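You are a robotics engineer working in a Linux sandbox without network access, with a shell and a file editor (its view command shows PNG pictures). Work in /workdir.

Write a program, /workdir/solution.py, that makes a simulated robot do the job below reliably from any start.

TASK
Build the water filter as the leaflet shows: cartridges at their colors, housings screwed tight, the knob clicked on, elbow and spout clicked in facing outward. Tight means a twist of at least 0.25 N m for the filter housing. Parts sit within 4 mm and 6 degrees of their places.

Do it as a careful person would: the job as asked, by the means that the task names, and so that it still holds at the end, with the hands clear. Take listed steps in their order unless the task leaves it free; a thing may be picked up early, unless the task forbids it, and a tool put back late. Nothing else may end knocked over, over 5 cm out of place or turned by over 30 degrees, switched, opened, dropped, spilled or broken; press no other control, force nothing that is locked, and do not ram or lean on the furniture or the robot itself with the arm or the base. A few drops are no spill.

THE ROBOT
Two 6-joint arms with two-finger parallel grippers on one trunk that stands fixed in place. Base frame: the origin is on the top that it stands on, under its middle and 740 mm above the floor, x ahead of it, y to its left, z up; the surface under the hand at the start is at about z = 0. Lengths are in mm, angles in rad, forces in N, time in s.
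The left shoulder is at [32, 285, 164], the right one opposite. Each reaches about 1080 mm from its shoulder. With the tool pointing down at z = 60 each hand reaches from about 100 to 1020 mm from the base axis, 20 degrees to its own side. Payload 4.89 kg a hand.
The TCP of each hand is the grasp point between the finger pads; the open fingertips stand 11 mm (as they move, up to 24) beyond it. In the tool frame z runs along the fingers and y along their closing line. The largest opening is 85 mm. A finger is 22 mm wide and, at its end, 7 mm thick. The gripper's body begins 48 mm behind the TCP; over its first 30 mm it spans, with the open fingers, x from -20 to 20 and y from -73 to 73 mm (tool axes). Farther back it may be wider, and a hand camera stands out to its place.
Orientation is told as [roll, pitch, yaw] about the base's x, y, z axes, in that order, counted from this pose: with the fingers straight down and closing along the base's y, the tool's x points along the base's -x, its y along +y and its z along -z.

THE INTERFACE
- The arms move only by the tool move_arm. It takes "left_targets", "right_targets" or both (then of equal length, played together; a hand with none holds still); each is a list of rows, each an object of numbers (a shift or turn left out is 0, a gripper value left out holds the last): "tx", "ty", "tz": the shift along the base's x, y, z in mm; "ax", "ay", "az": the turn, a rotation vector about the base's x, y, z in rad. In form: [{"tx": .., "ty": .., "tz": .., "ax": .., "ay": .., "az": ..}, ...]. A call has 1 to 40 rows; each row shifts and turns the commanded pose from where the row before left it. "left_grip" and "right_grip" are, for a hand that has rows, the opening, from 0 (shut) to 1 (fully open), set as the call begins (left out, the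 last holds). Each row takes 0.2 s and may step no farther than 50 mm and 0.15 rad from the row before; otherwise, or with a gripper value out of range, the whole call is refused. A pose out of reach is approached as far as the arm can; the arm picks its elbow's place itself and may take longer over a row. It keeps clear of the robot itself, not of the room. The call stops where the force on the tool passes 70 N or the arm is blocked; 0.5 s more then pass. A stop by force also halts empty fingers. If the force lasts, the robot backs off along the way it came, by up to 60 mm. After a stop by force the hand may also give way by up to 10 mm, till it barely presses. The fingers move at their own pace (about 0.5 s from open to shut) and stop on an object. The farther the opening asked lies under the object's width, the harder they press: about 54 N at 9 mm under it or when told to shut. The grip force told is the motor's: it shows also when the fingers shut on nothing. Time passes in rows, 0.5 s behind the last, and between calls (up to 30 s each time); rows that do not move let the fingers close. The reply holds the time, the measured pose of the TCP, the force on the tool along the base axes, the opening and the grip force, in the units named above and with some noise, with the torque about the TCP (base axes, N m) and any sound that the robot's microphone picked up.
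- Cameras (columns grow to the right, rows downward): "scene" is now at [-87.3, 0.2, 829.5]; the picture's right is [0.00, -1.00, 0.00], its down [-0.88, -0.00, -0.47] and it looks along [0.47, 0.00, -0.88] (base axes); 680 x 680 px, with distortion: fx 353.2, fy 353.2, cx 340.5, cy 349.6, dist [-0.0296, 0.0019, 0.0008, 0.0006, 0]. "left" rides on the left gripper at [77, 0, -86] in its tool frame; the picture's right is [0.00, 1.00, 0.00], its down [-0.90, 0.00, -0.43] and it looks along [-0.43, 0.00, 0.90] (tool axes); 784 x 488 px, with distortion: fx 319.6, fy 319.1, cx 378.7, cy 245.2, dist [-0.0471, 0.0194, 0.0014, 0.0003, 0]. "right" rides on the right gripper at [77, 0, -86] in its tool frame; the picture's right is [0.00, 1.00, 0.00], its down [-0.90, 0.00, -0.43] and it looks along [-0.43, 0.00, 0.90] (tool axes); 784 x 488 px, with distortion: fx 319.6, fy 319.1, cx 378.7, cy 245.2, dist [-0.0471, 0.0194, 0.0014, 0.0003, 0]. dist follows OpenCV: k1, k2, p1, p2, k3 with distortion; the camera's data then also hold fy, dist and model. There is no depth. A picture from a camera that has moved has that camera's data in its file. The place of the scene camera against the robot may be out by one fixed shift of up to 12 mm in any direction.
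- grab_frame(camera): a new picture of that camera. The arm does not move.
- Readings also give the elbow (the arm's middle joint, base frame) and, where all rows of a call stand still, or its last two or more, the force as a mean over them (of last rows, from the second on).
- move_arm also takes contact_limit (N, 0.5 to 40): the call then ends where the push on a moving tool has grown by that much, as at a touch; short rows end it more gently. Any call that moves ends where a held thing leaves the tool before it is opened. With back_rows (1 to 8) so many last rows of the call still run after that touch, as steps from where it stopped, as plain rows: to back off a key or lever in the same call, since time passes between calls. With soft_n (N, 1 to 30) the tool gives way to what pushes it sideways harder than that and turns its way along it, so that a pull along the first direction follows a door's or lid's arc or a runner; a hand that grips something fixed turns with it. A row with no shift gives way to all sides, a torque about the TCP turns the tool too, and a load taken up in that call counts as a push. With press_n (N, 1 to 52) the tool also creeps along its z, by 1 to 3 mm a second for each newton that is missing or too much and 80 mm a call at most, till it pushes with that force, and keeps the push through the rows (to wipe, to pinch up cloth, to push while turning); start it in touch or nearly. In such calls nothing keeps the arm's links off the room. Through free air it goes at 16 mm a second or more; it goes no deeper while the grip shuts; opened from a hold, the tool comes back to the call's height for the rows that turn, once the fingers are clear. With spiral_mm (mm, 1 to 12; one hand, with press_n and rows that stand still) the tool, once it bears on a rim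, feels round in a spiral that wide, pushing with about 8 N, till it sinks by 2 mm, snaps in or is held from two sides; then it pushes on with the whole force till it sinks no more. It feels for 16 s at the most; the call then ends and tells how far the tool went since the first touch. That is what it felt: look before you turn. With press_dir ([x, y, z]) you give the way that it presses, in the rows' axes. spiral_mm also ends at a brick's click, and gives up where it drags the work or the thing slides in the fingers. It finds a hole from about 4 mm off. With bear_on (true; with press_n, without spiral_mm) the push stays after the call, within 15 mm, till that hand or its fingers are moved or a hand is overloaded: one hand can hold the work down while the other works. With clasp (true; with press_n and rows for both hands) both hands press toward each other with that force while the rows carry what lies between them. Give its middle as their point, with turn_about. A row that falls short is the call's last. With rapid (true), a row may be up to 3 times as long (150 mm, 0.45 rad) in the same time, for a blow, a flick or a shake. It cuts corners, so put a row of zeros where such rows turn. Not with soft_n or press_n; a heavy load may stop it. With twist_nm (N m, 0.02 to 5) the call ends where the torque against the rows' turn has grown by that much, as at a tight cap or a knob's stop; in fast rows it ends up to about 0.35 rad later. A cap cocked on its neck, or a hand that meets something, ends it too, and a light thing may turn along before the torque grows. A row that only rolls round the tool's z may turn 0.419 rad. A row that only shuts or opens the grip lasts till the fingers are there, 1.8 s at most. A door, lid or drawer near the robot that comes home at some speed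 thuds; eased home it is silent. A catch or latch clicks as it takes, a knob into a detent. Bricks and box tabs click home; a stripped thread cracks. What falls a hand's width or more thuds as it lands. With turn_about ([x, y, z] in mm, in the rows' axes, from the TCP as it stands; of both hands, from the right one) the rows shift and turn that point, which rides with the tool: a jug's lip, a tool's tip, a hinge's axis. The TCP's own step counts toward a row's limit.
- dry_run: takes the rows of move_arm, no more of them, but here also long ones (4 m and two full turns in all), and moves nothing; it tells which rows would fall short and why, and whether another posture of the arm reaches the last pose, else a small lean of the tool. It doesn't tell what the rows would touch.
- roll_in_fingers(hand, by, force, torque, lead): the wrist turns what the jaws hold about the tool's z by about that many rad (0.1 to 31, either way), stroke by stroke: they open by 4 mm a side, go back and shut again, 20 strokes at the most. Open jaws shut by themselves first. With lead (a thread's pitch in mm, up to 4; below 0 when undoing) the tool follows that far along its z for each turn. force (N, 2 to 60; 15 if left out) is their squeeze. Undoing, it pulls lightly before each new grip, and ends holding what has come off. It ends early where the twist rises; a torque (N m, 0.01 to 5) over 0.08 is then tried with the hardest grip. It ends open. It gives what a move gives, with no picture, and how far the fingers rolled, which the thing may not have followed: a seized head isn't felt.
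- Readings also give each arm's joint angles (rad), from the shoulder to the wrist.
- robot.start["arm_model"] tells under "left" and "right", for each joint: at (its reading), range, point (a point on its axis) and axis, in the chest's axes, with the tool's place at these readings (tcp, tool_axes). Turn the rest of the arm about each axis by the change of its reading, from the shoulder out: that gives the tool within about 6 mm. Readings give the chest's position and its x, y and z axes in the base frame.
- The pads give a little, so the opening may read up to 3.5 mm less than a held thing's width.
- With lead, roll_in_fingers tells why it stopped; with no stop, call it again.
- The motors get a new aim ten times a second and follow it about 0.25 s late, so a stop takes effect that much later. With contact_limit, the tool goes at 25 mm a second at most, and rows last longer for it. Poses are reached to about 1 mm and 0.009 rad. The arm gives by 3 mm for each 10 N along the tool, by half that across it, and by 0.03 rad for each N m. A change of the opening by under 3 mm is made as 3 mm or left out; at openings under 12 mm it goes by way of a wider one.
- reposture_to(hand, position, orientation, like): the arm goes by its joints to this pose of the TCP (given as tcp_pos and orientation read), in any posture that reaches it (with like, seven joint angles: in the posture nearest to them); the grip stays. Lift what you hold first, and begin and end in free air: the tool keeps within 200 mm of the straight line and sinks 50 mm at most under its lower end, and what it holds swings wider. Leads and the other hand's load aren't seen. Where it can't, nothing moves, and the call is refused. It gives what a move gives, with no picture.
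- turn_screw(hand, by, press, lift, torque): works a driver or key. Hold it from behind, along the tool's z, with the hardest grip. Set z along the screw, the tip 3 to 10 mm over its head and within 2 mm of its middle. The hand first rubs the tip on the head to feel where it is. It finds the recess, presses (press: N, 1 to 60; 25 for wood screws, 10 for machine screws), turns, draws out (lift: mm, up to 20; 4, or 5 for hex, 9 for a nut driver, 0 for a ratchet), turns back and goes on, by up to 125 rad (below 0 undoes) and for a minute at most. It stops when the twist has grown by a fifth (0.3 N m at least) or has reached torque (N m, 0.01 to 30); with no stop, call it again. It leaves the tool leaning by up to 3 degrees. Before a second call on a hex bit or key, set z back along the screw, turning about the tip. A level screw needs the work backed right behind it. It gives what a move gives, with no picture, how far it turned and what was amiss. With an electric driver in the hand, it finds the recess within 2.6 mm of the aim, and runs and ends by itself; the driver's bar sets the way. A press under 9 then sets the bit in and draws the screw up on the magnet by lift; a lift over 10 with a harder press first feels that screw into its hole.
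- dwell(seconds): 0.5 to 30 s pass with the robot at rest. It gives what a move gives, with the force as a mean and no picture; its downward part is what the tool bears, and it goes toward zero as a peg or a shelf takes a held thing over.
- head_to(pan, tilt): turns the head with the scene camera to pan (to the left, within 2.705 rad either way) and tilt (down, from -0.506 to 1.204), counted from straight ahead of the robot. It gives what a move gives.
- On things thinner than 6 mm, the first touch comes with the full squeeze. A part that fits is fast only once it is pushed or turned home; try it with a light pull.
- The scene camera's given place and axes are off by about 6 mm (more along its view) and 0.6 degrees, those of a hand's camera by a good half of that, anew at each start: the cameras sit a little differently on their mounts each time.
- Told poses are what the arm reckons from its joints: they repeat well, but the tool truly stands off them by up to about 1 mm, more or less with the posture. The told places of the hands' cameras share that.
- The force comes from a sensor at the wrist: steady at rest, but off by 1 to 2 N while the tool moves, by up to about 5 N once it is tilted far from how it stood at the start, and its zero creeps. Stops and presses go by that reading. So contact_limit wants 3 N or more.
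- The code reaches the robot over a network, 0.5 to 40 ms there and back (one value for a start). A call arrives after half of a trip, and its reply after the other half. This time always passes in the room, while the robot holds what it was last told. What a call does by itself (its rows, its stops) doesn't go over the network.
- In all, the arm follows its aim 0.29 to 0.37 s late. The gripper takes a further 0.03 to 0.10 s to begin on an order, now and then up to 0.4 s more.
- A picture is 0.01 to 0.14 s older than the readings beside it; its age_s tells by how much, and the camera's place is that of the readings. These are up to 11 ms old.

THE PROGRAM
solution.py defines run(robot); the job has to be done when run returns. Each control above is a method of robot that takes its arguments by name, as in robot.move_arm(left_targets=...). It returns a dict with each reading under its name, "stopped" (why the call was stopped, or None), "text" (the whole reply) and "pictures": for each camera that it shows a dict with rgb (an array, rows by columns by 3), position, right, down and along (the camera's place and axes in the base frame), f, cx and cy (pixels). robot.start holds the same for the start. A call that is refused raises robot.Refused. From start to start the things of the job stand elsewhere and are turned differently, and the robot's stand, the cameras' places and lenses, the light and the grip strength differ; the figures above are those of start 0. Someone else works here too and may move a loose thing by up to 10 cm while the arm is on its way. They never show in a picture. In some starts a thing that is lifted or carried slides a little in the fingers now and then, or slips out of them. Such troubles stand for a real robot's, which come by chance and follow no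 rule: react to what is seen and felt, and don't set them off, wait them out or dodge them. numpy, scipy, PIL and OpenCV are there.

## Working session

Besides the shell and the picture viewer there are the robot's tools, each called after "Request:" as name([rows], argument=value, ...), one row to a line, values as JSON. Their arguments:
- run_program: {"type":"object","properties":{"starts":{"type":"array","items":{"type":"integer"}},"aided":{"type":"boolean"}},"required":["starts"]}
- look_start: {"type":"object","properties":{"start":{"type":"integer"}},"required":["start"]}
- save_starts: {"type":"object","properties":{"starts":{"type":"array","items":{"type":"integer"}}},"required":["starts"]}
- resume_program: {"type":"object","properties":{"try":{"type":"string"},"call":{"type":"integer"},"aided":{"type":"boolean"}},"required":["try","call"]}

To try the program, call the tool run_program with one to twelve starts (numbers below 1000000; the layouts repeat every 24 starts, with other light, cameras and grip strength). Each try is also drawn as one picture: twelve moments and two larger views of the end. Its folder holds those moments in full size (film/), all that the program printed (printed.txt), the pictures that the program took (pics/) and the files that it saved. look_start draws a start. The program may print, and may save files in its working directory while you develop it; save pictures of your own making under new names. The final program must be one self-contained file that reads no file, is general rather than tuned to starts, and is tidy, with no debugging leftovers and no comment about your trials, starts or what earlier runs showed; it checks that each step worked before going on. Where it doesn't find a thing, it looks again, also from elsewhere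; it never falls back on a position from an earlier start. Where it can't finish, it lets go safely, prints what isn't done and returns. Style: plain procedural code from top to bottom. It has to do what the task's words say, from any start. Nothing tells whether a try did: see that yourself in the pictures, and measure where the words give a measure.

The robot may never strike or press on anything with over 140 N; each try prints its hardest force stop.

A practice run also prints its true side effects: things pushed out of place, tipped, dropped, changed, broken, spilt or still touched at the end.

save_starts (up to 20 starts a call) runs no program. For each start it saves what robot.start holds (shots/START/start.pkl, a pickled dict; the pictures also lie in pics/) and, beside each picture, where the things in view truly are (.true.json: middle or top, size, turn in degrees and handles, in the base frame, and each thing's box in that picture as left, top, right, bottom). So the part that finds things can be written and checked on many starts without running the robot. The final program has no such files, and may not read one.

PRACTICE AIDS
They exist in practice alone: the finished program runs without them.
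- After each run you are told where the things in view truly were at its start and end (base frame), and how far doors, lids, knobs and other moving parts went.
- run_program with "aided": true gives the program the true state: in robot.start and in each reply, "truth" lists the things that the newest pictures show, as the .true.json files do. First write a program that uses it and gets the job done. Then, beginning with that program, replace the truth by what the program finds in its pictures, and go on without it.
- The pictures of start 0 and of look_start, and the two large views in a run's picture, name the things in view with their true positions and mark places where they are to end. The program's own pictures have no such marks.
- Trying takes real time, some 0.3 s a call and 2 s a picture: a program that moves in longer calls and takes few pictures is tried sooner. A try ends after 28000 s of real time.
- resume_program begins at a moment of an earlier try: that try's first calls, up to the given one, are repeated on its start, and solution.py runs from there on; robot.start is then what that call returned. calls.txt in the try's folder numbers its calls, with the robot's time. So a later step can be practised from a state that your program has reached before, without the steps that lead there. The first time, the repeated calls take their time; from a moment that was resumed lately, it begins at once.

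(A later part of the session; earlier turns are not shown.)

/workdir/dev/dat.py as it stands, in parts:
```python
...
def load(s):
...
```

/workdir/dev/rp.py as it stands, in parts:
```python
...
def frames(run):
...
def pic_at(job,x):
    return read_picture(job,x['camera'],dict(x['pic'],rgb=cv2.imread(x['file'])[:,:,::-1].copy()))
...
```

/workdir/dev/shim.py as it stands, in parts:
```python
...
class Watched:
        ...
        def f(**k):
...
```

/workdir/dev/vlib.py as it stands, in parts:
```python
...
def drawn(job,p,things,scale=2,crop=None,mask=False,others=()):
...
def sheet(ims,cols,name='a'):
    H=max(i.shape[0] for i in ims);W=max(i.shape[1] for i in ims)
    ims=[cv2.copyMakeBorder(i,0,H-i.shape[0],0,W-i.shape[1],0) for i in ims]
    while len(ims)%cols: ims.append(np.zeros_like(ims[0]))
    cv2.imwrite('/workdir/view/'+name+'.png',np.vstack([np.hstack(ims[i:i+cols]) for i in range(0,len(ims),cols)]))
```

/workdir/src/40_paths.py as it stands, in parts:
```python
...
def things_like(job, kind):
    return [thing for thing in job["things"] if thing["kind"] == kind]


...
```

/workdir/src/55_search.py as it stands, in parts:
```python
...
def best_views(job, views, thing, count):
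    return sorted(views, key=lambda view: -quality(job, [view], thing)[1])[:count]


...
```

```bash
cd /workdir && for s in 45 46 47 35 37 56; do echo "--- $s"; grep -E "DROP|clear up|count in|no way|BASE|TROUBLE|shift|drag|survey|fetch" runs/047_start$s/log.txt | sed 's/np.float64//g; s/array//g; s/np.True_/True/g' | awk '/DROP/{n=0;delete a} {a[n++]=$0} END{for(i=0;i<n&&i<11;i++)print a[i]}' | cut -c1-170; done; cat > dev/d3.py <<'EOF'
exec(open('/workdir/dev/rp.py').read())
ims=[]
for a in sys.argv[1:]:
    run,kind=a.split(':');F=frames(run);R=list(F.values())[0]['run']
    n=max(int(f.split('job')[-1][:-4]) for f in glob.glob(R+'/job*.pkl'));job=pickle.load(open(R+'/job%d.pkl'%n,'rb'))
    ts=[t for t in things_like(job,kind)];t=sorted(ts,key=lambda t:(not t['leans'],not t['handled']))[0]
    C=[c for c in F if n-60<c<=n and F[c]['camera']!='scene'];P=[]
    for c in C: job['reading']=F[c]['before'];P.append(pic_at(job,F[c]))
    p,m=best_views(job,[(p,p['free']) for p in P],t,1)[0];ims.append(drawn(job,p,[t],2,(520,400),others=job['things']))
sheet(ims,3)
EOF
python3 dev/d3.py 047_start45:elbow 047_start46:knob 047_start47:knob 047_start35:ring 047_start37:ring 047_start56:housing
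```

```text
--- 45
  44 DROP elbow [183.  -95.2 143.7]
  45 TROUBLE the right arm was stopped on its way | None [122.2 -89.  130.8]
  68 survey [] [('elbow', ([ 134., -118.,   40.]), (-0.0), True)]
  68 TROUBLE there is no way to take the elbow | None [ 133.9 -118.6  211.5]
  84 survey [] []
  84 TROUBLE there is no way to take the elbow | None [419.7  64.3 229.9]
 100 survey [] []
 100 TROUBLE there is no way to take the elbow | None [ 420.  -274.7  230. ]
 117 survey [] []
 117 TROUBLE there is no way to take the elbow | None [419.4  64.1 230.3]
 134 survey [] []
--- 46
 567 DROP housing [547.9 313.9 256.7]
 568 TROUBLE the left arm was stopped on its way | None [530.9 286.5 249.8]
 593 survey [] [('housing', ([253., 453.,  27.]), (-0.01), False)]
 593 fetch housing left [202.62 427.98  27.84] lie [-0.93 -0.   -0.36] merit 8.1
 689 TROUBLE there is no way to take the knob | None [378.9  46.4 236.3]
 713 survey [] [('knob', ([ 439., -254.,   13.]), (0.0), False)]
 713 TROUBLE there is no way to take the knob | None [ 439.5 -253.2  243.8]
 736 survey [] [('knob', ([ 438., -254.,   11.]), (1.0), False)]
 736 TROUBLE there is no way to take the knob | None [ 438.  -252.7  242.1]
 752 survey [] []
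 752 TROUBLE there is no way to take the knob | None [420.1 155.  229.9]
--- 47
1524 DROP knob [406.9 112.7 405.3]
1525 TROUBLE the right arm was stopped on its way | None [362.1 138.5 342.8]
1549 survey [] [('knob', ([439.,  13.,  13.]), (0.0), False)]
1549 fetch knob left [428.64   5.11  13.01] lie [-0.84 -0.   -0.54] merit 1.7
1553 TROUBLE there is no way to take the knob | None [490.1  48.9 103.5]
1581 survey [] [('knob', ([443.,  14.,  13.]), (0.0), False)]
1581 TROUBLE there is no way to take the knob | None [444.2  14.9 241.2]
1597 survey [] []
1597 TROUBLE there is no way to take the knob | None [420.4 -87.  230.1]
1613 survey [] []
1613 TROUBLE there is no way to take the knob | None [420.2 252.4 230.2]
--- 35
 185 DROP ring [337.6  42.2 132.5]
 186 TROUBLE the right arm was stopped on its way | None [318.7 114.1 133.5]
 215 survey [] [('ring', ([329.,  34.,  45.]), (0.91), True), ('spout', ([ 199., -160.,   10.]), (-0.08), False)]
 215 clear up ring
 215 TROUBLE no hand gets at a ring | None [ 199.1 -202.9  174.2]
 231 survey [] []
 231 clear up ring
 231 TROUBLE no hand gets at a ring | None [419.6 262.1 230. ]
 249 survey [] []
 249 clear up ring
 249 fetch ring left [330.6   32.74  43.52] lie [-0.    0.39 -0.92] merit 0.8
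--- 37
 195 DROP ring [ 326.4 -465.3   89.2]
 196 TROUBLE the right arm was stopped on its way | None [ 330.4 -452.1   93.5]
 238 survey [] [('housing', ([302., 422.,  27.]), (-0.01), False), ('white cartridge', ([108.,  88.,  45.]), (1.0), False), ('ring', ([ 308., -463.,   11.]), (0.95), True
 238 clear up ring
 238 fetch ring right [ 306.69 -463.72    8.16] lie [-0.  0. -1.] merit 8.0
 247 TROUBLE something is in the way to the ring | None [ 335.  -451.5   29.1]
 249 TROUBLE the right arm finds no clear way | None [ 342.9 -447.8   57.7]
 275 survey [] [('ring', ([ 307., -463.,   11.]), (0.95), True)]
 275 clear up ring
 275 fetch ring right [ 306.6  -463.19    9.  ] lie [-0.  0. -1.] merit 7.9
 283 TROUBLE something is in the way to the ring | None [ 334.9 -450.9   28.7]
--- 56
 365 DROP green cartridge [281.6 -76.8 254.2]
 366 TROUBLE the left arm was stopped on its way | None [248.2 -80.8 221.7]
 388 survey [] [('green cartridge', ([ 371., -199.,   19.]), (-0.0), False)]
 388 fetch green cartridge right [ 399.48 -234.06   18.55] lie [-0.84 -0.   -0.54] merit 7.1
 410 fetch housing left [586.18 320.63  27.9 ] lie [-0.93 -0.   -0.36] merit 7.8
 501 fetch housing left [391.14 281.98  27.77] lie [-0.84 -0.   -0.54] merit 7.2
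 595 TROUBLE there is no way to take the housing | None [284.  -20.9 236.6]
 612 survey [] []
 612 TROUBLE there is no way to take the housing | None [ 421.  -217.   229.9]
 630 survey [] []
 630 TROUBLE there is no way to take the housing | None [419.7 127.3 229.7]
```

View /workdir/view/a.png

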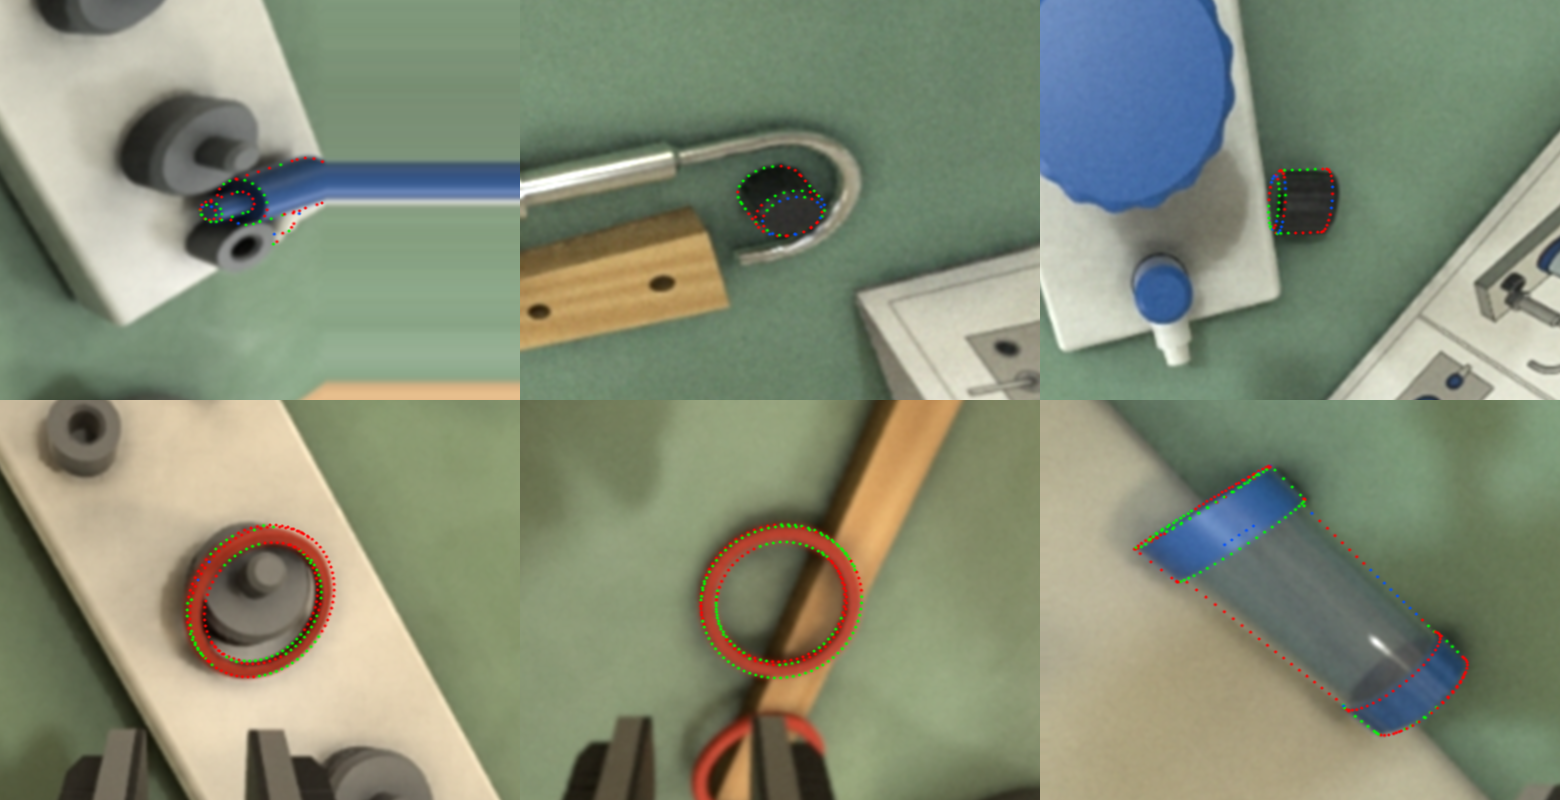

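```bash
cd /workdir; wc -l src/*.py; cat src/10_geometry.py src/20_shapes.py
```

```text
    96 src/10_geometry.py
   173 src/20_shapes.py
   103 src/30_arm.py
   253 src/40_paths.py
   143 src/50_edges.py
   332 src/55_search.py
   276 src/60_looking.py
   259 src/70_grasps.py
   208 src/80_handling.py
   252 src/90_steps.py
  2095 total
"""Builds the water filter in the leaflet's order: elbow, seal rings, cartridges, housings, knob, spout.

Lengths are in mm and angles in rad. A pose is a 4 x 4 matrix. A part's frame has its origin at the
middle of its foot, z up its axis and x along its nozzle or hook. All that is known about the robot
and the things on the table is kept in one dict, called job.
"""
import itertools

import cv2
import numpy as np
from scipy.sparse.csgraph import dijkstra
from scipy.spatial.transform import Rotation


# ---------------------------------------------------------------- poses

def pose(position=(0, 0, 0), turn=(0, 0, 0)):
    """The pose with this position and rotation vector, or the poses for rows of them."""
    position, turn = np.broadcast_arrays(position, turn)
    frame = np.tile(np.eye(4), position.shape[:-1] + (1, 1))
    frame[..., :3, :3] = Rotation.from_rotvec(np.array(turn, float)).as_matrix()
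    frame[..., :3, 3] = position
    return frame


def spin(angle):
    return pose(turn=np.multiply.outer(angle, (0, 0, 1)))


def pitch(angle):
    return pose(turn=np.multiply.outer(angle, (0, 1, 0)))


def shifted(frame, shift):
    moved = frame.copy()
    moved[..., :3, 3] += shift
    return moved


def raised(frame, height):
    return shifted(frame, (0, 0, height))


def backed(tool, distance):
    """A tool pose drawn back along its fingers."""
    return shifted(tool, -distance * tool[..., :3, 2])


def levelled(frame, height):
    """The upright pose with a frame's place and heading, at a height."""
    return pose((*frame[:2, 3], height), (0, 0, heading(frame[:3, 0])))


def inverse(frame):
    return np.linalg.inv(frame)


def carried(frame, points):
    """Points given in a frame (or in each of several frames), in that frame's parent."""
    return np.asarray(points, float) @ np.swapaxes(frame[..., :3, :3], -1, -2) + frame[..., None, :3, 3]


def turn_between(first, second):
    return Rotation.from_matrix(second[:3, :3] @ first[:3, :3].T).as_rotvec()


def length(vectors):
    return np.sqrt(np.sum(np.square(vectors), axis=-1))


def unit(vectors):
    return vectors / np.maximum(length(vectors), 1e-9)[..., None]


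def heading(vector):
    return np.arctan2(vector[1], vector[0])


def wrapped(angle):
    return (angle + np.pi) % (2 * np.pi) - np.pi


def circle(count):
    return np.arange(count) * 2 * np.pi / count


def line(first, second, step=5.0, turn=0.05):
    """Poses on the straight way from one pose to another, without the first."""
    shift, rotation = second[:3, 3] - first[:3, 3], turn_between(first, second)
    count = int(max(1, np.ceil(length(shift) / step), np.ceil(length(rotation) / turn)))
    share = np.arange(1, count + 1)[:, None] / count
    frames = np.tile(first, (count, 1, 1))
    frames[:, :3, :3] = Rotation.from_rotvec(share * rotation).as_matrix() @ first[:3, :3]
    return shifted(frames, share * shift)


# ---------------------------------------------------------------- the shapes of the things

def turned(colour, profile, at=(0, 0, 0), axis=(0, 0, 1), bore=0.0, rims=True):
    """A round solid, from its (height, radius) profile along an axis."""
    heights, radii = np.array(profile, float).T
    at, axis = np.array(at, float), unit(np.array(axis, float))
    ends, spread = at + heights[[0, -1], None] * axis, radii.max() * np.sqrt(1.0001 - axis ** 2)
    return dict(colour=colour, heights=heights, radii=radii, at=at, axis=axis, bore=bore, rims=rims, rounding=0.0,
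                low=ends.min(axis=0) - spread, high=ends.max(axis=0) + spread)


def block(colour, low, high, rounding=0.0):
    return dict(colour=colour, low=np.array(low, float), high=np.array(high, float), rounding=rounding)


def tube(colour, points, radius):
    return [turned(colour, [(0, radius), (length(b - a), radius)], a, b - a, rims=False)
            for a, b in zip(points, points[1:])]


def cartridge(colour):
    return [turned(colour, [(0, 18.15), (90, 18.15)], bore=8.6),
            turned("paper", [(1.6, 18.35), (8.2, 18.35)]), turned("paper", [(81.8, 18.35), (88.4, 18.35)])]


# Places on the base, whose x runs from the inlet to the outlet.
DECK, SOCKET_TOP, STEM_TOP, BOSS_TOP, PEG_TOP = 30.0, 46.0, 40.0, 50.0, 65.0
INLET, OUTLET, STEM = (-162.0, 0.0), (152.0, 24.0), (152.0, -26.0)
BOSSES = [(-100.0, 0.0), (-10.0, 0.0), (80.0, 0.0)]
CARTRIDGES = ["white cartridge", "black cartridge", "green cartridge"]
FACING = {"elbow": np.pi, "spout": 0.0}
PIN = 14.0
# Where the spout's foot stands in its holder.
HOLES = [(-28.5, 0.0, 8.0), (28.5, 0.0, 8.0)]
HOOK = np.array([(0, 0, 88)] + [(33 - 33 * np.cos(a), 0, 124 + 33 * np.sin(a)) for a in np.linspace(0, np.pi, 7)]
                + [(66, 0, 114)])

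SHAPES = {
    "base": [block("white", (-185, -52, 3), (185, 52, DECK), rounding=4),
             turned("white", [(DECK, 4), (STEM_TOP, 4)], STEM + (0,))]
            + [turned("grey", [(DECK, 20.7), (46.3, 20.7), (BOSS_TOP, 18.5)], at + (0,)) for at in BOSSES]
            + [turned("grey", [(49.5, 6.5), (62.8, 6.5), (PEG_TOP, 4.5)], at + (0,)) for at in BOSSES]
            + [turned("grey", [(DECK, 12), (SOCKET_TOP, 12)], at + (0,), bore=6.75) for at in (INLET, OUTLET)],
    "elbow": [turned("blue", [(0, 3.6), (1.2, 4.9), (PIN + 0.5, 4.9)]),
              turned("blue", [(PIN, 10.8), (42, 10.8), (45, 8)]),
              turned("white", [(9.5, 7), (21, 7)], (0, 0, 33.1), (1, 0, 0)),
              turned("white", [(20.6, 5.7), (29.6, 4.8)], (0, 0, 33.1), (1, 0, 0))],
    "ring": [turned("red", [(1.2, 27), (3.8, 27)], bore=21.9)],
    "white cartridge": cartridge("white"),
    "black cartridge": cartridge("black"),
    "green cartridge": cartridge("green"),
    "housing": [turned("blue", [(0, 27.9), (16, 27.9)], bore=22.6),
                turned("clear", [(16, 25.8), (94, 25.8)], rims=False),
                turned("blue", [(94, 26.6), (112.5, 26.6), (113.8, 24.4)])],
    "knob": [turned("black", [(0, 12.9), (19.8, 12.9), (22, 11)])],
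    "spout": [turned("metal", [(0, 3.6), (1.2, 4.9), (PIN + 0.5, 4.9)]),
              turned("metal", [(PIN, 14), (18, 14)]),
              turned("metal", [(17.5, 8.5), (84, 8.5), (89.5, 4.2)])] + tube("metal", HOOK, 3.9),
    "holder": [block("wood", (-55, -26, 0), (55, 26, 22))],
    "rest": [block("wood", (-110, -11, 0), (110, 11, 12))],
    "leaflet": [block("paper", (-210, 0, 0), (210, 1, 297))],
    "prop": [block("paper", (-210, 0, 0), (210, 195, 4)), block("paper", (-150, 100, 0), (150, 195, 170))],
}


def lying(height, slope=0.0, roll=0.0):
    """The pose of a part on its side, its top toward +x and lower than its foot by the slope."""
    return pose((0, 0, height)) @ pitch(np.pi / 2 + slope) @ spin(roll)


def on_its_top(height):
    return pose((0, 0, height), (np.pi, 0, 0))


# The ways in which each thing can rest, up to its place and heading on the table.
RESTING = {
    "leaflet": [pose((0, 0, 4.7), (-0.524, 0, 0))],
    "base": [pose()],
    "holder": [pose()],
    "rest": [pose()],
    "housing": [lying(27.9, 0.011), pose(), on_its_top(113.8)],
    "white cartridge": [pose(), lying(18.6)],
    "black cartridge": [pose(), lying(18.6)],
    "green cartridge": [pose(), lying(18.6)],
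    "ring": [pose((0, 0, 12)), pose()],
    "spout": [lying(14.7, 0.085, 1.645), lying(14.7, 0.085, -1.645)],
    "elbow": [lying(11, 0, 1.37), lying(11, 0, -1.37), on_its_top(45)],
    "knob": [pose(), lying(13)],
}


def bounds(solids):
    return np.min([solid["low"] for solid in solids], axis=0), np.max([solid["high"] for solid in solids], axis=0)


def middle_of(solids):
    return np.mean(bounds(solids), axis=0)


def moved(solids, frame):
    """Round solids given in a frame, in that frame's parent."""
    return [turned(solid["colour"], np.stack([solid["heights"], solid["radii"]], 1), carried(frame, solid["at"])[0],
                   frame[:3, :3] @ solid["axis"], solid["bore"], solid["rims"]) for solid in solids]


def distance_to(solids, points, hollow=False):
    """How far points, given in a thing's frame, lie outside its solids (below 0: inside)."""
    nearest = np.full(points.shape[:-1], np.inf)
    for solid in solids:
        if "axis" not in solid:
            beyond = np.maximum(solid["low"] - points, points - solid["high"]) + solid["rounding"]
        else:
            offset = points - solid["at"]
            height = offset @ solid["axis"]
            radius = np.sqrt(np.maximum(np.sum(offset * offset, axis=-1) - height ** 2, 0))
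            across = radius - np.interp(height, solid["heights"], solid["radii"])
            if hollow and solid["bore"]:
                across = np.maximum(across, solid["bore"] - radius)
            beyond = np.stack([across, np.maximum(solid["heights"][0] - height, height - solid["heights"][-1])], -1)
        distance = length(np.maximum(beyond, 0)) + np.minimum(beyond.max(axis=-1), 0)
        nearest = np.minimum(nearest, distance - solid["rounding"])
    return nearest


def square_to(axis):
    """Two directions square to an axis and to each other."""
    first = unit(np.cross(axis, (0, 1, 0) if abs(axis[1]) < 0.9 else (1, 0, 0)))
    return first, np.cross(axis, first)


def corners_of(solid):
    """Points whose hull is the solid."""
    if "axis" not in solid:
        return np.array(list(itertools.product(*np.linspace(solid["low"], solid["high"], 8).T)))
    around = np.c_[np.cos(circle(14)), np.sin(circle(14))] @ square_to(solid["axis"])
    return np.vstack([solid["at"] + height * solid["axis"] + radius * around
                      for height, radius in zip(solid["heights"], solid["radii"])])


def spread(low, high, step):
    """The middles of equal pieces, about a step long, between two values."""
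    count = max(1, round((high - low) / step))
    return low + (high - low) * (np.arange(count) + 0.5) / count


def skin(solids, step):
    """Points all over the outside of solids, about a step apart, with their normals and colours."""
    points, normals, colours = [], [], []
    for solid in solids:
        patches = []
        if "axis" not in solid:
            for axis, (side, sign) in itertools.product(range(3), (("low", -1), ("high", 1))):
                ticks = [spread(low, high, step) for low, high in zip(solid["low"], solid["high"])]
                ticks[axis] = solid[side][axis]
                patches.append((np.stack(np.meshgrid(*ticks), -1).reshape(-1, 3), sign * np.eye(3)[axis]))
        else:
            heights, radii = solid["heights"], solid["radii"]
            hoops = [(height, np.interp(height, heights, radii), 0) for height in spread(heights[0], heights[-1], step)]
            for end, sign in (0, -1), (-1, 1):
                hoops += [(heights[end], radius, sign) for radius in spread(solid["bore"], radii[end], step)]
            first, second = square_to(solid["axis"])
            for height, radius, sign in hoops:
                angles = circle(max(4, round(2 * np.pi * radius / step)))[:, None] + height
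                outward = np.cos(angles) * first + np.sin(angles) * second
                patches.append((solid["at"] + height * solid["axis"] + radius * outward,
                                sign * solid["axis"] if sign else outward))
        for patch, normal in patches:
            points.append(patch)
            normals.append(np.broadcast_to(normal, patch.shape))
            colours += [solid["colour"]] * len(patch)
    points, normals = np.vstack(points), np.vstack(normals)
    outside = distance_to(solids, points + 1.5 * normals, hollow=True) > 0
    return points[outside], normals[outside], np.array(colours)[outside]
```

```bash
cd /workdir; cat src/30_arm.py src/40_paths.py
```

```text
# ---------------------------------------------------------------- the arms

SIDE = {"left": 1.0, "right": -1.0}
OTHER = {"left": "right", "right": "left"}
DOWN = np.diag([-1.0, 1.0, -1.0, 1.0])
UP = np.array([0.0, 0.0, 1.0])
# The left arm's measures; the right arm is its mirror image.
SHOULDER = np.array([60.0, 420.0, 164.0])
UPPER_ARM, FOREARM, WRIST_ASIDE, WRIST_AHEAD, HAND_LENGTH = 425.0, 392.0, 134.0, 100.0, 242.0
JOINT_LOW = np.array([-1.6, -1.3, 0.35, -1.05, 0.3, -3.0])
JOINT_HIGH = np.array([1.6, 1.6, 2.73, 4.6, 2.6, 3.0])
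# About how far the hand goes for a radian of each joint.
JOINT_LEVERS = np.array([600.0, 600.0, 450.0, 300.0, 280.0, 100.0])
# Out of the other arm's way and out of the scene camera's view of the table.
PARKED = np.array([1.0, -0.25, 1.0, 2.3, 2.4, 0.0])
FULL_OPENING = 85.0


def joints_for(hand, tools):
    """The six joint angles for tool poses, elbow up; nan where a pose is out of reach."""
    mirror = np.array([1, SIDE[hand], 1])
    tool_x, tool_z = tools[..., :3, 0] * mirror, tools[..., :3, 2] * mirror
    wrist = tools[..., :3, 3] * mirror - SHOULDER - HAND_LENGTH * tool_z
    with np.errstate(invalid="ignore", divide="ignore"):
        bearing = np.arctan2(wrist[..., 1], wrist[..., 0]) + np.arcsin(WRIST_ASIDE / length(wrist[..., :2]))
        ahead = np.stack([np.cos(bearing), np.sin(bearing), 0 * bearing], -1)
        aside = np.cross(UP, ahead)
        link = np.cross(tool_z, aside)
        bend = np.arctan2(length(link), -np.sum(tool_z * aside, -1))
        link = unit(link)
        end = wrist - WRIST_AHEAD * link
        out, up = np.sum(end * ahead, -1), end[..., 2]
        elbow = np.arccos((out ** 2 + up ** 2 - UPPER_ARM ** 2 - FOREARM ** 2) / (2 * UPPER_ARM * FOREARM))
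        lift = np.arctan2(out, up) - np.arctan2(FOREARM * np.sin(elbow), UPPER_ARM + FOREARM * np.cos(elbow))
        nod = lift + elbow + np.arctan2(link[..., 2], np.sum(link * ahead, -1))
        roll = np.arctan2(np.sum(np.cross(tool_z, link) * tool_x, -1), -np.sum(link * tool_x, -1))
        joints = np.stack([-bearing, lift, elbow, nod, bend, roll], -1)
        joints[~np.all((joints > JOINT_LOW) & (joints < JOINT_HIGH), -1)] = np.nan
    return joints


def spheres_along(rods):
    """Spheres (x, y, z, radius) strung along rods (one end, other end, radius, count)."""
    strings = [np.linspace(a, b, count, axis=-2) for a, b, _, count in rods]
    return np.concatenate([np.insert(string, 3, rod[2], axis=-1) for string, rod in zip(strings, rods)], axis=-2)


def spheres_in(frames, spheres):
    centres = carried(frames, spheres[:, :3])
    return np.concatenate([centres, np.broadcast_to(spheres[:, 3:], centres.shape[:-1] + (1,))], axis=-1)


def arm_at(hand, joints):
    """For rows of joint angles: the tool poses, and spheres that fill the arm's links, by name."""
    swing, lift, elbow, nod, bend, roll = np.atleast_2d(joints).T[..., None]
    ahead = np.hstack([np.cos(swing), -np.sin(swing), 0 * swing])
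    aside = np.cross(UP, ahead)
    knee = SHOULDER + UPPER_ARM * (np.sin(lift) * ahead + np.cos(lift) * UP)
    end = knee + FOREARM * (np.sin(lift + elbow) * ahead + np.cos(lift + elbow) * UP)
    link = np.cos(lift + elbow - nod) * ahead - np.sin(lift + elbow - nod) * UP
    wrist = end - WRIST_ASIDE * aside + WRIST_AHEAD * link
    tool_z = -np.cos(bend) * aside - np.sin(bend) * np.cross(link, aside)
    tool_x = -np.cos(roll) * link + np.sin(roll) * np.cross(tool_z, link)
    mirror = np.array([1, SIDE[hand], 1])
    tools = np.tile(np.eye(4), (len(swing), 1, 1))
    tools[:, :3, 0], tools[:, :3, 2] = tool_x * mirror, tool_z * mirror
    tools[:, :3, 1] = np.cross(tools[:, :3, 2], tools[:, :3, 0])
    tools[:, :3, 3] = (wrist + HAND_LENGTH * tool_z) * mirror
    rods = dict(mount=[(SHOULDER - 140 * UP + 0 * aside, SHOULDER + 20 * UP + 0 * aside, 82, 5),
                       (SHOULDER - 60 * aside, SHOULDER - 160 * aside, 84, 5)],
                shoulder=[(SHOULDER - 80 * aside, SHOULDER - 185 * aside, 82, 5)],
                upper=[(SHOULDER - 138 * aside, knee - 138 * aside, 62, 8)],
                forearm=[(knee - 150 * aside, knee, 66, 4), (knee, end, 46, 9)],
                wrist=[(end + 20 * aside, end - 100 * aside, 44, 4),
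                       (wrist - (WRIST_AHEAD + 20) * link, wrist - 20 * tool_z, 44, 4)])
    return tools, {name: spheres_along(rods[name]) * np.append(mirror, 1) for name in rods}


def fingertip(opening):
    """How far the fingertips stand beyond the TCP; the fingers swing on links."""
    return np.sqrt(57.5 ** 2 - (opening / 2 - 5.6) ** 2) - 32.8


def finger_spheres(opening):
    """Spheres that fill both fingers, in the tool frame."""
    half, tip = opening / 2, fingertip(opening)
    rods = [((x, half + 3.75, tip - 3.3), (x, half + 3.75, tip - 34), 3.75, 6) for x in (-7.7, 0, 7.7)]
    for x in (-1, 1):
        rods += [((5 * x, half + 7, tip - 12), (5 * x, half + 7, tip - 36), 6.5, 4),
                 ((5 * x, half + 13, tip - 40), (5 * x, half + 23, tip - 52), 10, 2),
                 ((10 * x, half + 9, tip - 46), (10 * x, 16, -72), 10, 5)]
    finger = spheres_along(rods + [((0, half + 23, tip - 56), (0, 49 + opening / 7, -62 - opening / 3.5), 15, 3)])
    return np.vstack([finger, finger * (1, -1, 1, 1)])


# The gripper's body with its camera, in the tool frame, and the mast of the scene camera.
PALM = spheres_along([((0, -9, -68), (0, 9, -68), 21, 2), ((0, -28, -88), (0, 28, -88), 22, 3),
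                      ((0, 0, -125), (0, 0, -290), 42, 6), ((-38, 0, -96), (-38, 0, -108), 24, 2),
                      ((82, -6, -100), (82, 6, -100), 28, 2), ((45, 0, -122), (60, 0, -118), 18, 2)])
MAST = spheres_along([((0, 0, 30), (0, 0, 80), 45, 2), ((-40, 0, 110), (40, 0, 110), 28, 4),
                      ((0, 0, 100), (-87, 0, 830), 14, 25), ((-87, 0, 790), (-87, 0, 850), 50, 2)])


# ---------------------------------------------------------------- keeping clear

FAR = 40.0
NO_LOAD = np.zeros((0, 4))


class NoWay(RuntimeError):
    pass


def new_thing(kind, frame=np.eye(4), solids=None):
    return dict(kind=kind, pose=frame, solids=solids or SHAPES[kind], leans=False, handled=False)


def centre_of(thing):
    return carried(thing["pose"], middle_of(thing["solids"]))[0]


def among(thing, things):
    return any(thing is other for other in things)


def besides(things, thing):
    return [other for other in things if other is not thing]


def things_like(job, kind):
    return [thing for thing in job["things"] if thing["kind"] == kind]


def gaps_to(things, spheres, far=FAR):
    """How far each sphere stays from the things, up to far."""
    flat = spheres.reshape(-1, 4)
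    gaps = np.full(len(flat), far)
    for thing in things:
        low, high = bounds(thing["solids"])
        middle = carried(thing["pose"], (low + high) / 2)[0]
        half = np.abs(thing["pose"][:3, :3]) @ (high - low) / 2 + far
        near = np.flatnonzero(flat[:, 2] - flat[:, 3] < middle[2] + half[2])
        near = near[np.all(np.abs(flat[near, :2] - middle[:2]) < half[:2] + flat[near, 3:], axis=1)]
        if len(near):
            distance = distance_to(thing["solids"], carried(inverse(thing["pose"]), flat[near, :3]), hollow=True)
            gaps[near] = np.minimum(gaps[near], distance - flat[near, 3])
    return gaps.reshape(spheres.shape[:-1])


def gap_between(first, second):
    """The least gap between two sets of spheres, for each row of them."""
    a, b = first[..., :3], second[..., :3]
    square = np.sum(a * a, -1)[..., None] + np.sum(b * b, -1)[..., None, :] - 2 * a @ np.swapaxes(b, -1, -2)
    return (np.sqrt(np.maximum(square, 0)) - first[..., 3:] - second[..., None, :, 3]).min(axis=(-1, -2))


def arm_spheres(hand, joints):
    """Spheres that fill a whole arm with its open hand."""
    tools, links = arm_at(hand, joints)
    in_hand = spheres_in(tools, np.vstack([PALM, finger_spheres(FULL_OPENING)[::5]]))
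    return np.concatenate(list(links.values()) + [in_hand], axis=1)[0]


def rooms_round(job, hand, joints, opening, load=NO_LOAD, skip=(), at_table=False, other_joints=PARKED):
    """For rows of joint angles: the room left at the shoulder, to the robot itself, and round the hand and the arm.

    The things in skip do not count, and with at_table the fingers and the load may come down to the table.
    Gaps that cannot be large (under the shoulder, to the robot itself) count fourfold.
    """
    rooms = np.full((len(joints), 6), -np.inf)
    reached = np.flatnonzero(~np.isnan(joints).any(axis=1))
    things = [thing for thing in job["things"] if not among(thing, skip)]
    other_arm = arm_spheres(OTHER[hand], other_joints)
    # The shoulder sweeps low over the table as the arm swings outward, so all that it passes counts.
    swings = np.arange(JOINT_HIGH[0], JOINT_LOW[0], -0.04)
    shoulders = arm_at(hand, np.outer(swings, np.eye(6)[0]))[1]["shoulder"]
    swept = np.minimum.accumulate(gaps_to(things, shoulders).min(axis=1))
    for rows in np.array_split(reached, len(reached) // 300 + 1) if len(reached) else []:
        tools, links = arm_at(hand, joints[rows])
        fingers = spheres_in(tools, np.vstack([finger_spheres(opening), load]))
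        palm = spheres_in(tools, PALM)
        arm = np.concatenate([links["upper"][:, 1:], links["forearm"], links["wrist"]], axis=1)
        end = np.concatenate([links["wrist"], palm, fingers[:, ::5]], axis=1)
        own = np.minimum.reduce([gap_between(end, np.concatenate([links["mount"], links["upper"]], axis=1)),
                                 gap_between(np.concatenate([arm, palm], axis=1), MAST),
                                 gap_between(np.concatenate([links["forearm"], end], axis=1), other_arm)])
        over_shoulder = length(links["wrist"][:, -1, :2] - (SHOULDER * (1, SIDE[hand], 1))[:2]) - WRIST_ASIDE
        gaps = [4 * (np.interp(-joints[rows, 0], -swings, swept) - 3), 4 * (own - job["self margin"]), over_shoulder - 10]
        for spheres, slack, low in (fingers, 0, at_table), (palm, 3, False), (arm, 8, False):
            over_table = spheres[..., 2] - spheres[..., 3]
            over_table[low & (over_table > -2.5)] = FAR
            gaps.append(np.minimum(gaps_to(things + job["walls"], spheres), over_table).min(axis=1) - slack)
        rooms[rows] = np.transpose(gaps)
    return rooms


def room(*arguments, **options):
    """The least of the rooms round an arm."""
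    return np.maximum(rooms_round(*arguments, **options).min(axis=1), -FAR)


def joint_distance(first, second):
    return length((first - second) * JOINT_LEVERS)


def joint_line(first, second):
    return np.linspace(first, second, int(joint_distance(first, second) / 14) + 2)


def find_way(job, hand, goal, wanted):
    """Joint angles that lead from where the arm is to the goal with the wanted room, or None.

    The shortest route through a net of raised and random postures is tried, until one is clear.
    """
    opening, load = job["opening"][hand], load_of(job, hand)
    ends = np.array([joints_now(job, hand), goal])
    other_joints = joints_now(job, OTHER[hand])
    end_rooms = rooms_round(job, hand, ends, opening, load, other_joints=other_joints)

    def clear(joints):
        # Where the ends are tight, the room has to grow away from them; the shoulder's may stay as it is.
        growth = joint_distance(joints[:, None], ends)[..., None] * (0, 0.1, 0.1, 0.1, 0.1, 0.1)
        needed = np.minimum(np.min(end_rooms - 1 + growth, axis=1), wanted)
        return np.all(rooms_round(job, hand, joints, opening, load, other_joints=other_joints) >= needed, axis=1)

    random = np.random.default_rng([wanted, len(job["misses"]), job["surveys"]])
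    postures = np.vstack([ends, ends.mean(axis=0)])
    tools = arm_at(hand, postures)[0]
    nodes = np.vstack([joints_for(hand, raised(tools, height)) for height in (30, 70, 120, 180, 260)] + [PARKED])
    nodes = nodes[~np.isnan(nodes).any(axis=1)]
    seeds = np.vstack([postures, nodes])
    nodes = np.vstack([nodes, np.clip(random.choice(seeds, 120) + random.normal(0, 0.3, (120, 6)), JOINT_LOW, JOINT_HIGH)])
    nodes = np.vstack([ends, nodes[clear(nodes)]])
    costs = joint_distance(nodes[:, None], nodes) ** 1.1 + 250
    checked = set()
    for _ in range(120):
        before = dijkstra(costs, indices=0, return_predecessors=True)[1]
        if before[1] < 0:
            break
        route = [1]
        while route[0]:
            route.insert(0, before[route[0]])
        for a, b in zip(route, route[1:]):
            if (a, b) not in checked and not clear(joint_line(nodes[a], nodes[b])).all():
                costs[a, b] = costs[b, a] = 0
                break
            checked.add((a, b))
        else:
            return nodes[route]
    return None


def load_of(job, hand):
    """Small spheres all over what a hand holds, in its tool frame."""
    held = job["held"][hand]
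    return NO_LOAD if held is None else load_spheres(held)


def load_spheres(held):
    return np.insert(carried(held["in hand"], skin(held["solids"], 16)[0]), 3, 1.0, axis=1)


# ---------------------------------------------------------------- moving

def tool_now(job, hand):
    reading = job["reading"]
    return pose(reading[hand + "_tcp_pos"], Rotation.from_euler("xyz", reading[hand + "_orientation"]).as_rotvec()) @ DOWN


def joints_now(job, hand):
    return np.delete(job["reading"][hand + "_joint angles"], 2)


def apart(first, second):
    """How far two tool poses lie apart; a turn counts as it shows 80 mm from its axis."""
    return max(length(first[:3, 3] - second[:3, 3]), 80 * length(turn_between(first, second)))


def move(job, hand, goals, step=45.0, turn=0.14, opening=None, **options):
    """Goes straight through the goals, with the options of move_arm. Tells why it was stopped, if it was.

    The rows count from the pose last commanded, which is kept track of as the hand's aim.
    """
    rows, last = [], job["aim"][hand]
    for goal in goals:
        for frame in line(last, goal, step, turn):
            row = np.r_[frame[:3, 3] - last[:3, 3], turn_between(last, frame)]
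            rows.append(dict(zip(("tx", "ty", "tz", "ax", "ay", "az"), row.tolist())))
            last = frame
    if opening is not None:
        options[hand + "_grip"], job["opening"][hand] = opening / FULL_OPENING, opening
    for first in range(0, len(rows), 40):
        job["reading"] = job["robot"].move_arm(**{hand + "_targets": rows[first:first + 40]}, **options)
        if job["reading"]["stopped"]:
            break
    stopped, now = job["reading"]["stopped"], tool_now(job, hand)
    job["aim"][hand] = now if stopped or apart(now, last) > 1.5 else last
    return stopped


def grip(job, hand, opening):
    """Sets the fingers and tells the opening that they come to."""
    move(job, hand, [job["aim"][hand]], opening=opening)
    job["opening"][hand] = job["reading"][hand + "_gripper_width"]
    return job["opening"][hand]


def go_straight(job, hand, goal, within=1.5, step=25.0):
    """Goes straight to a pose in free air and comes to rest there."""
    for _ in range(4):
        stopped = move(job, hand, [goal, goal], step)
        miss = apart(tool_now(job, hand), goal)
        if stopped or miss > 30:
            raise RuntimeError("the %s arm was stopped on a straight way" % hand)
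        if miss < within:
            break
        job["aim"][hand] = tool_now(job, hand)


def travel(job, hand, goal):
    """Takes a hand to a pose by a clear way, after parking the other one."""
    if hand != job["working hand"]:
        park(job, job["working hand"])
        job["working hand"] = hand
    follow_way(job, hand, goal)


def park(job, hand):
    if joint_distance(joints_now(job, hand), PARKED) > 20:
        follow_way(job, hand, arm_at(hand, PARKED)[0][0])


def follow_way(job, hand, goal):
    joints = joints_for(hand, goal)
    if np.isnan(joints).any():
        raise RuntimeError("a pose is out of the %s arm's reach" % hand)
    for _ in range(3):
        ways = (find_way(job, hand, joints, wanted) for wanted in (28, 14, 5))
        way = next((way for way in ways if way is not None), None)
        if way is None:
            raise NoWay("the %s arm finds no clear way" % hand)
        goals = []
        for first, second in zip(way, way[1:]):
            tools = arm_at(hand, joint_line(first, second))[0]
            effort = np.cumsum([0] + [max(length(b[:3, 3] - a[:3, 3]) / 42, length(turn_between(a, b)) / 0.13) + 1e-6
                                      for a, b in zip(tools, tools[1:])])
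            shares = np.interp(np.linspace(0, effort[-1], int(effort[-1]) + 2), effort, np.linspace(0, 1, len(effort)))
            goals += list(arm_at(hand, first + np.r_[shares[1:], 1][:, None] * (second - first))[0])
        if move(job, hand, goals[:-2] + [goal, goal]):
            raise RuntimeError("the %s arm was stopped on its way" % hand)
        if apart(tool_now(job, hand), goal) < 12:
            return
        job["self margin"] += 4
    raise RuntimeError("the %s arm does not get to its goal" % hand)
```

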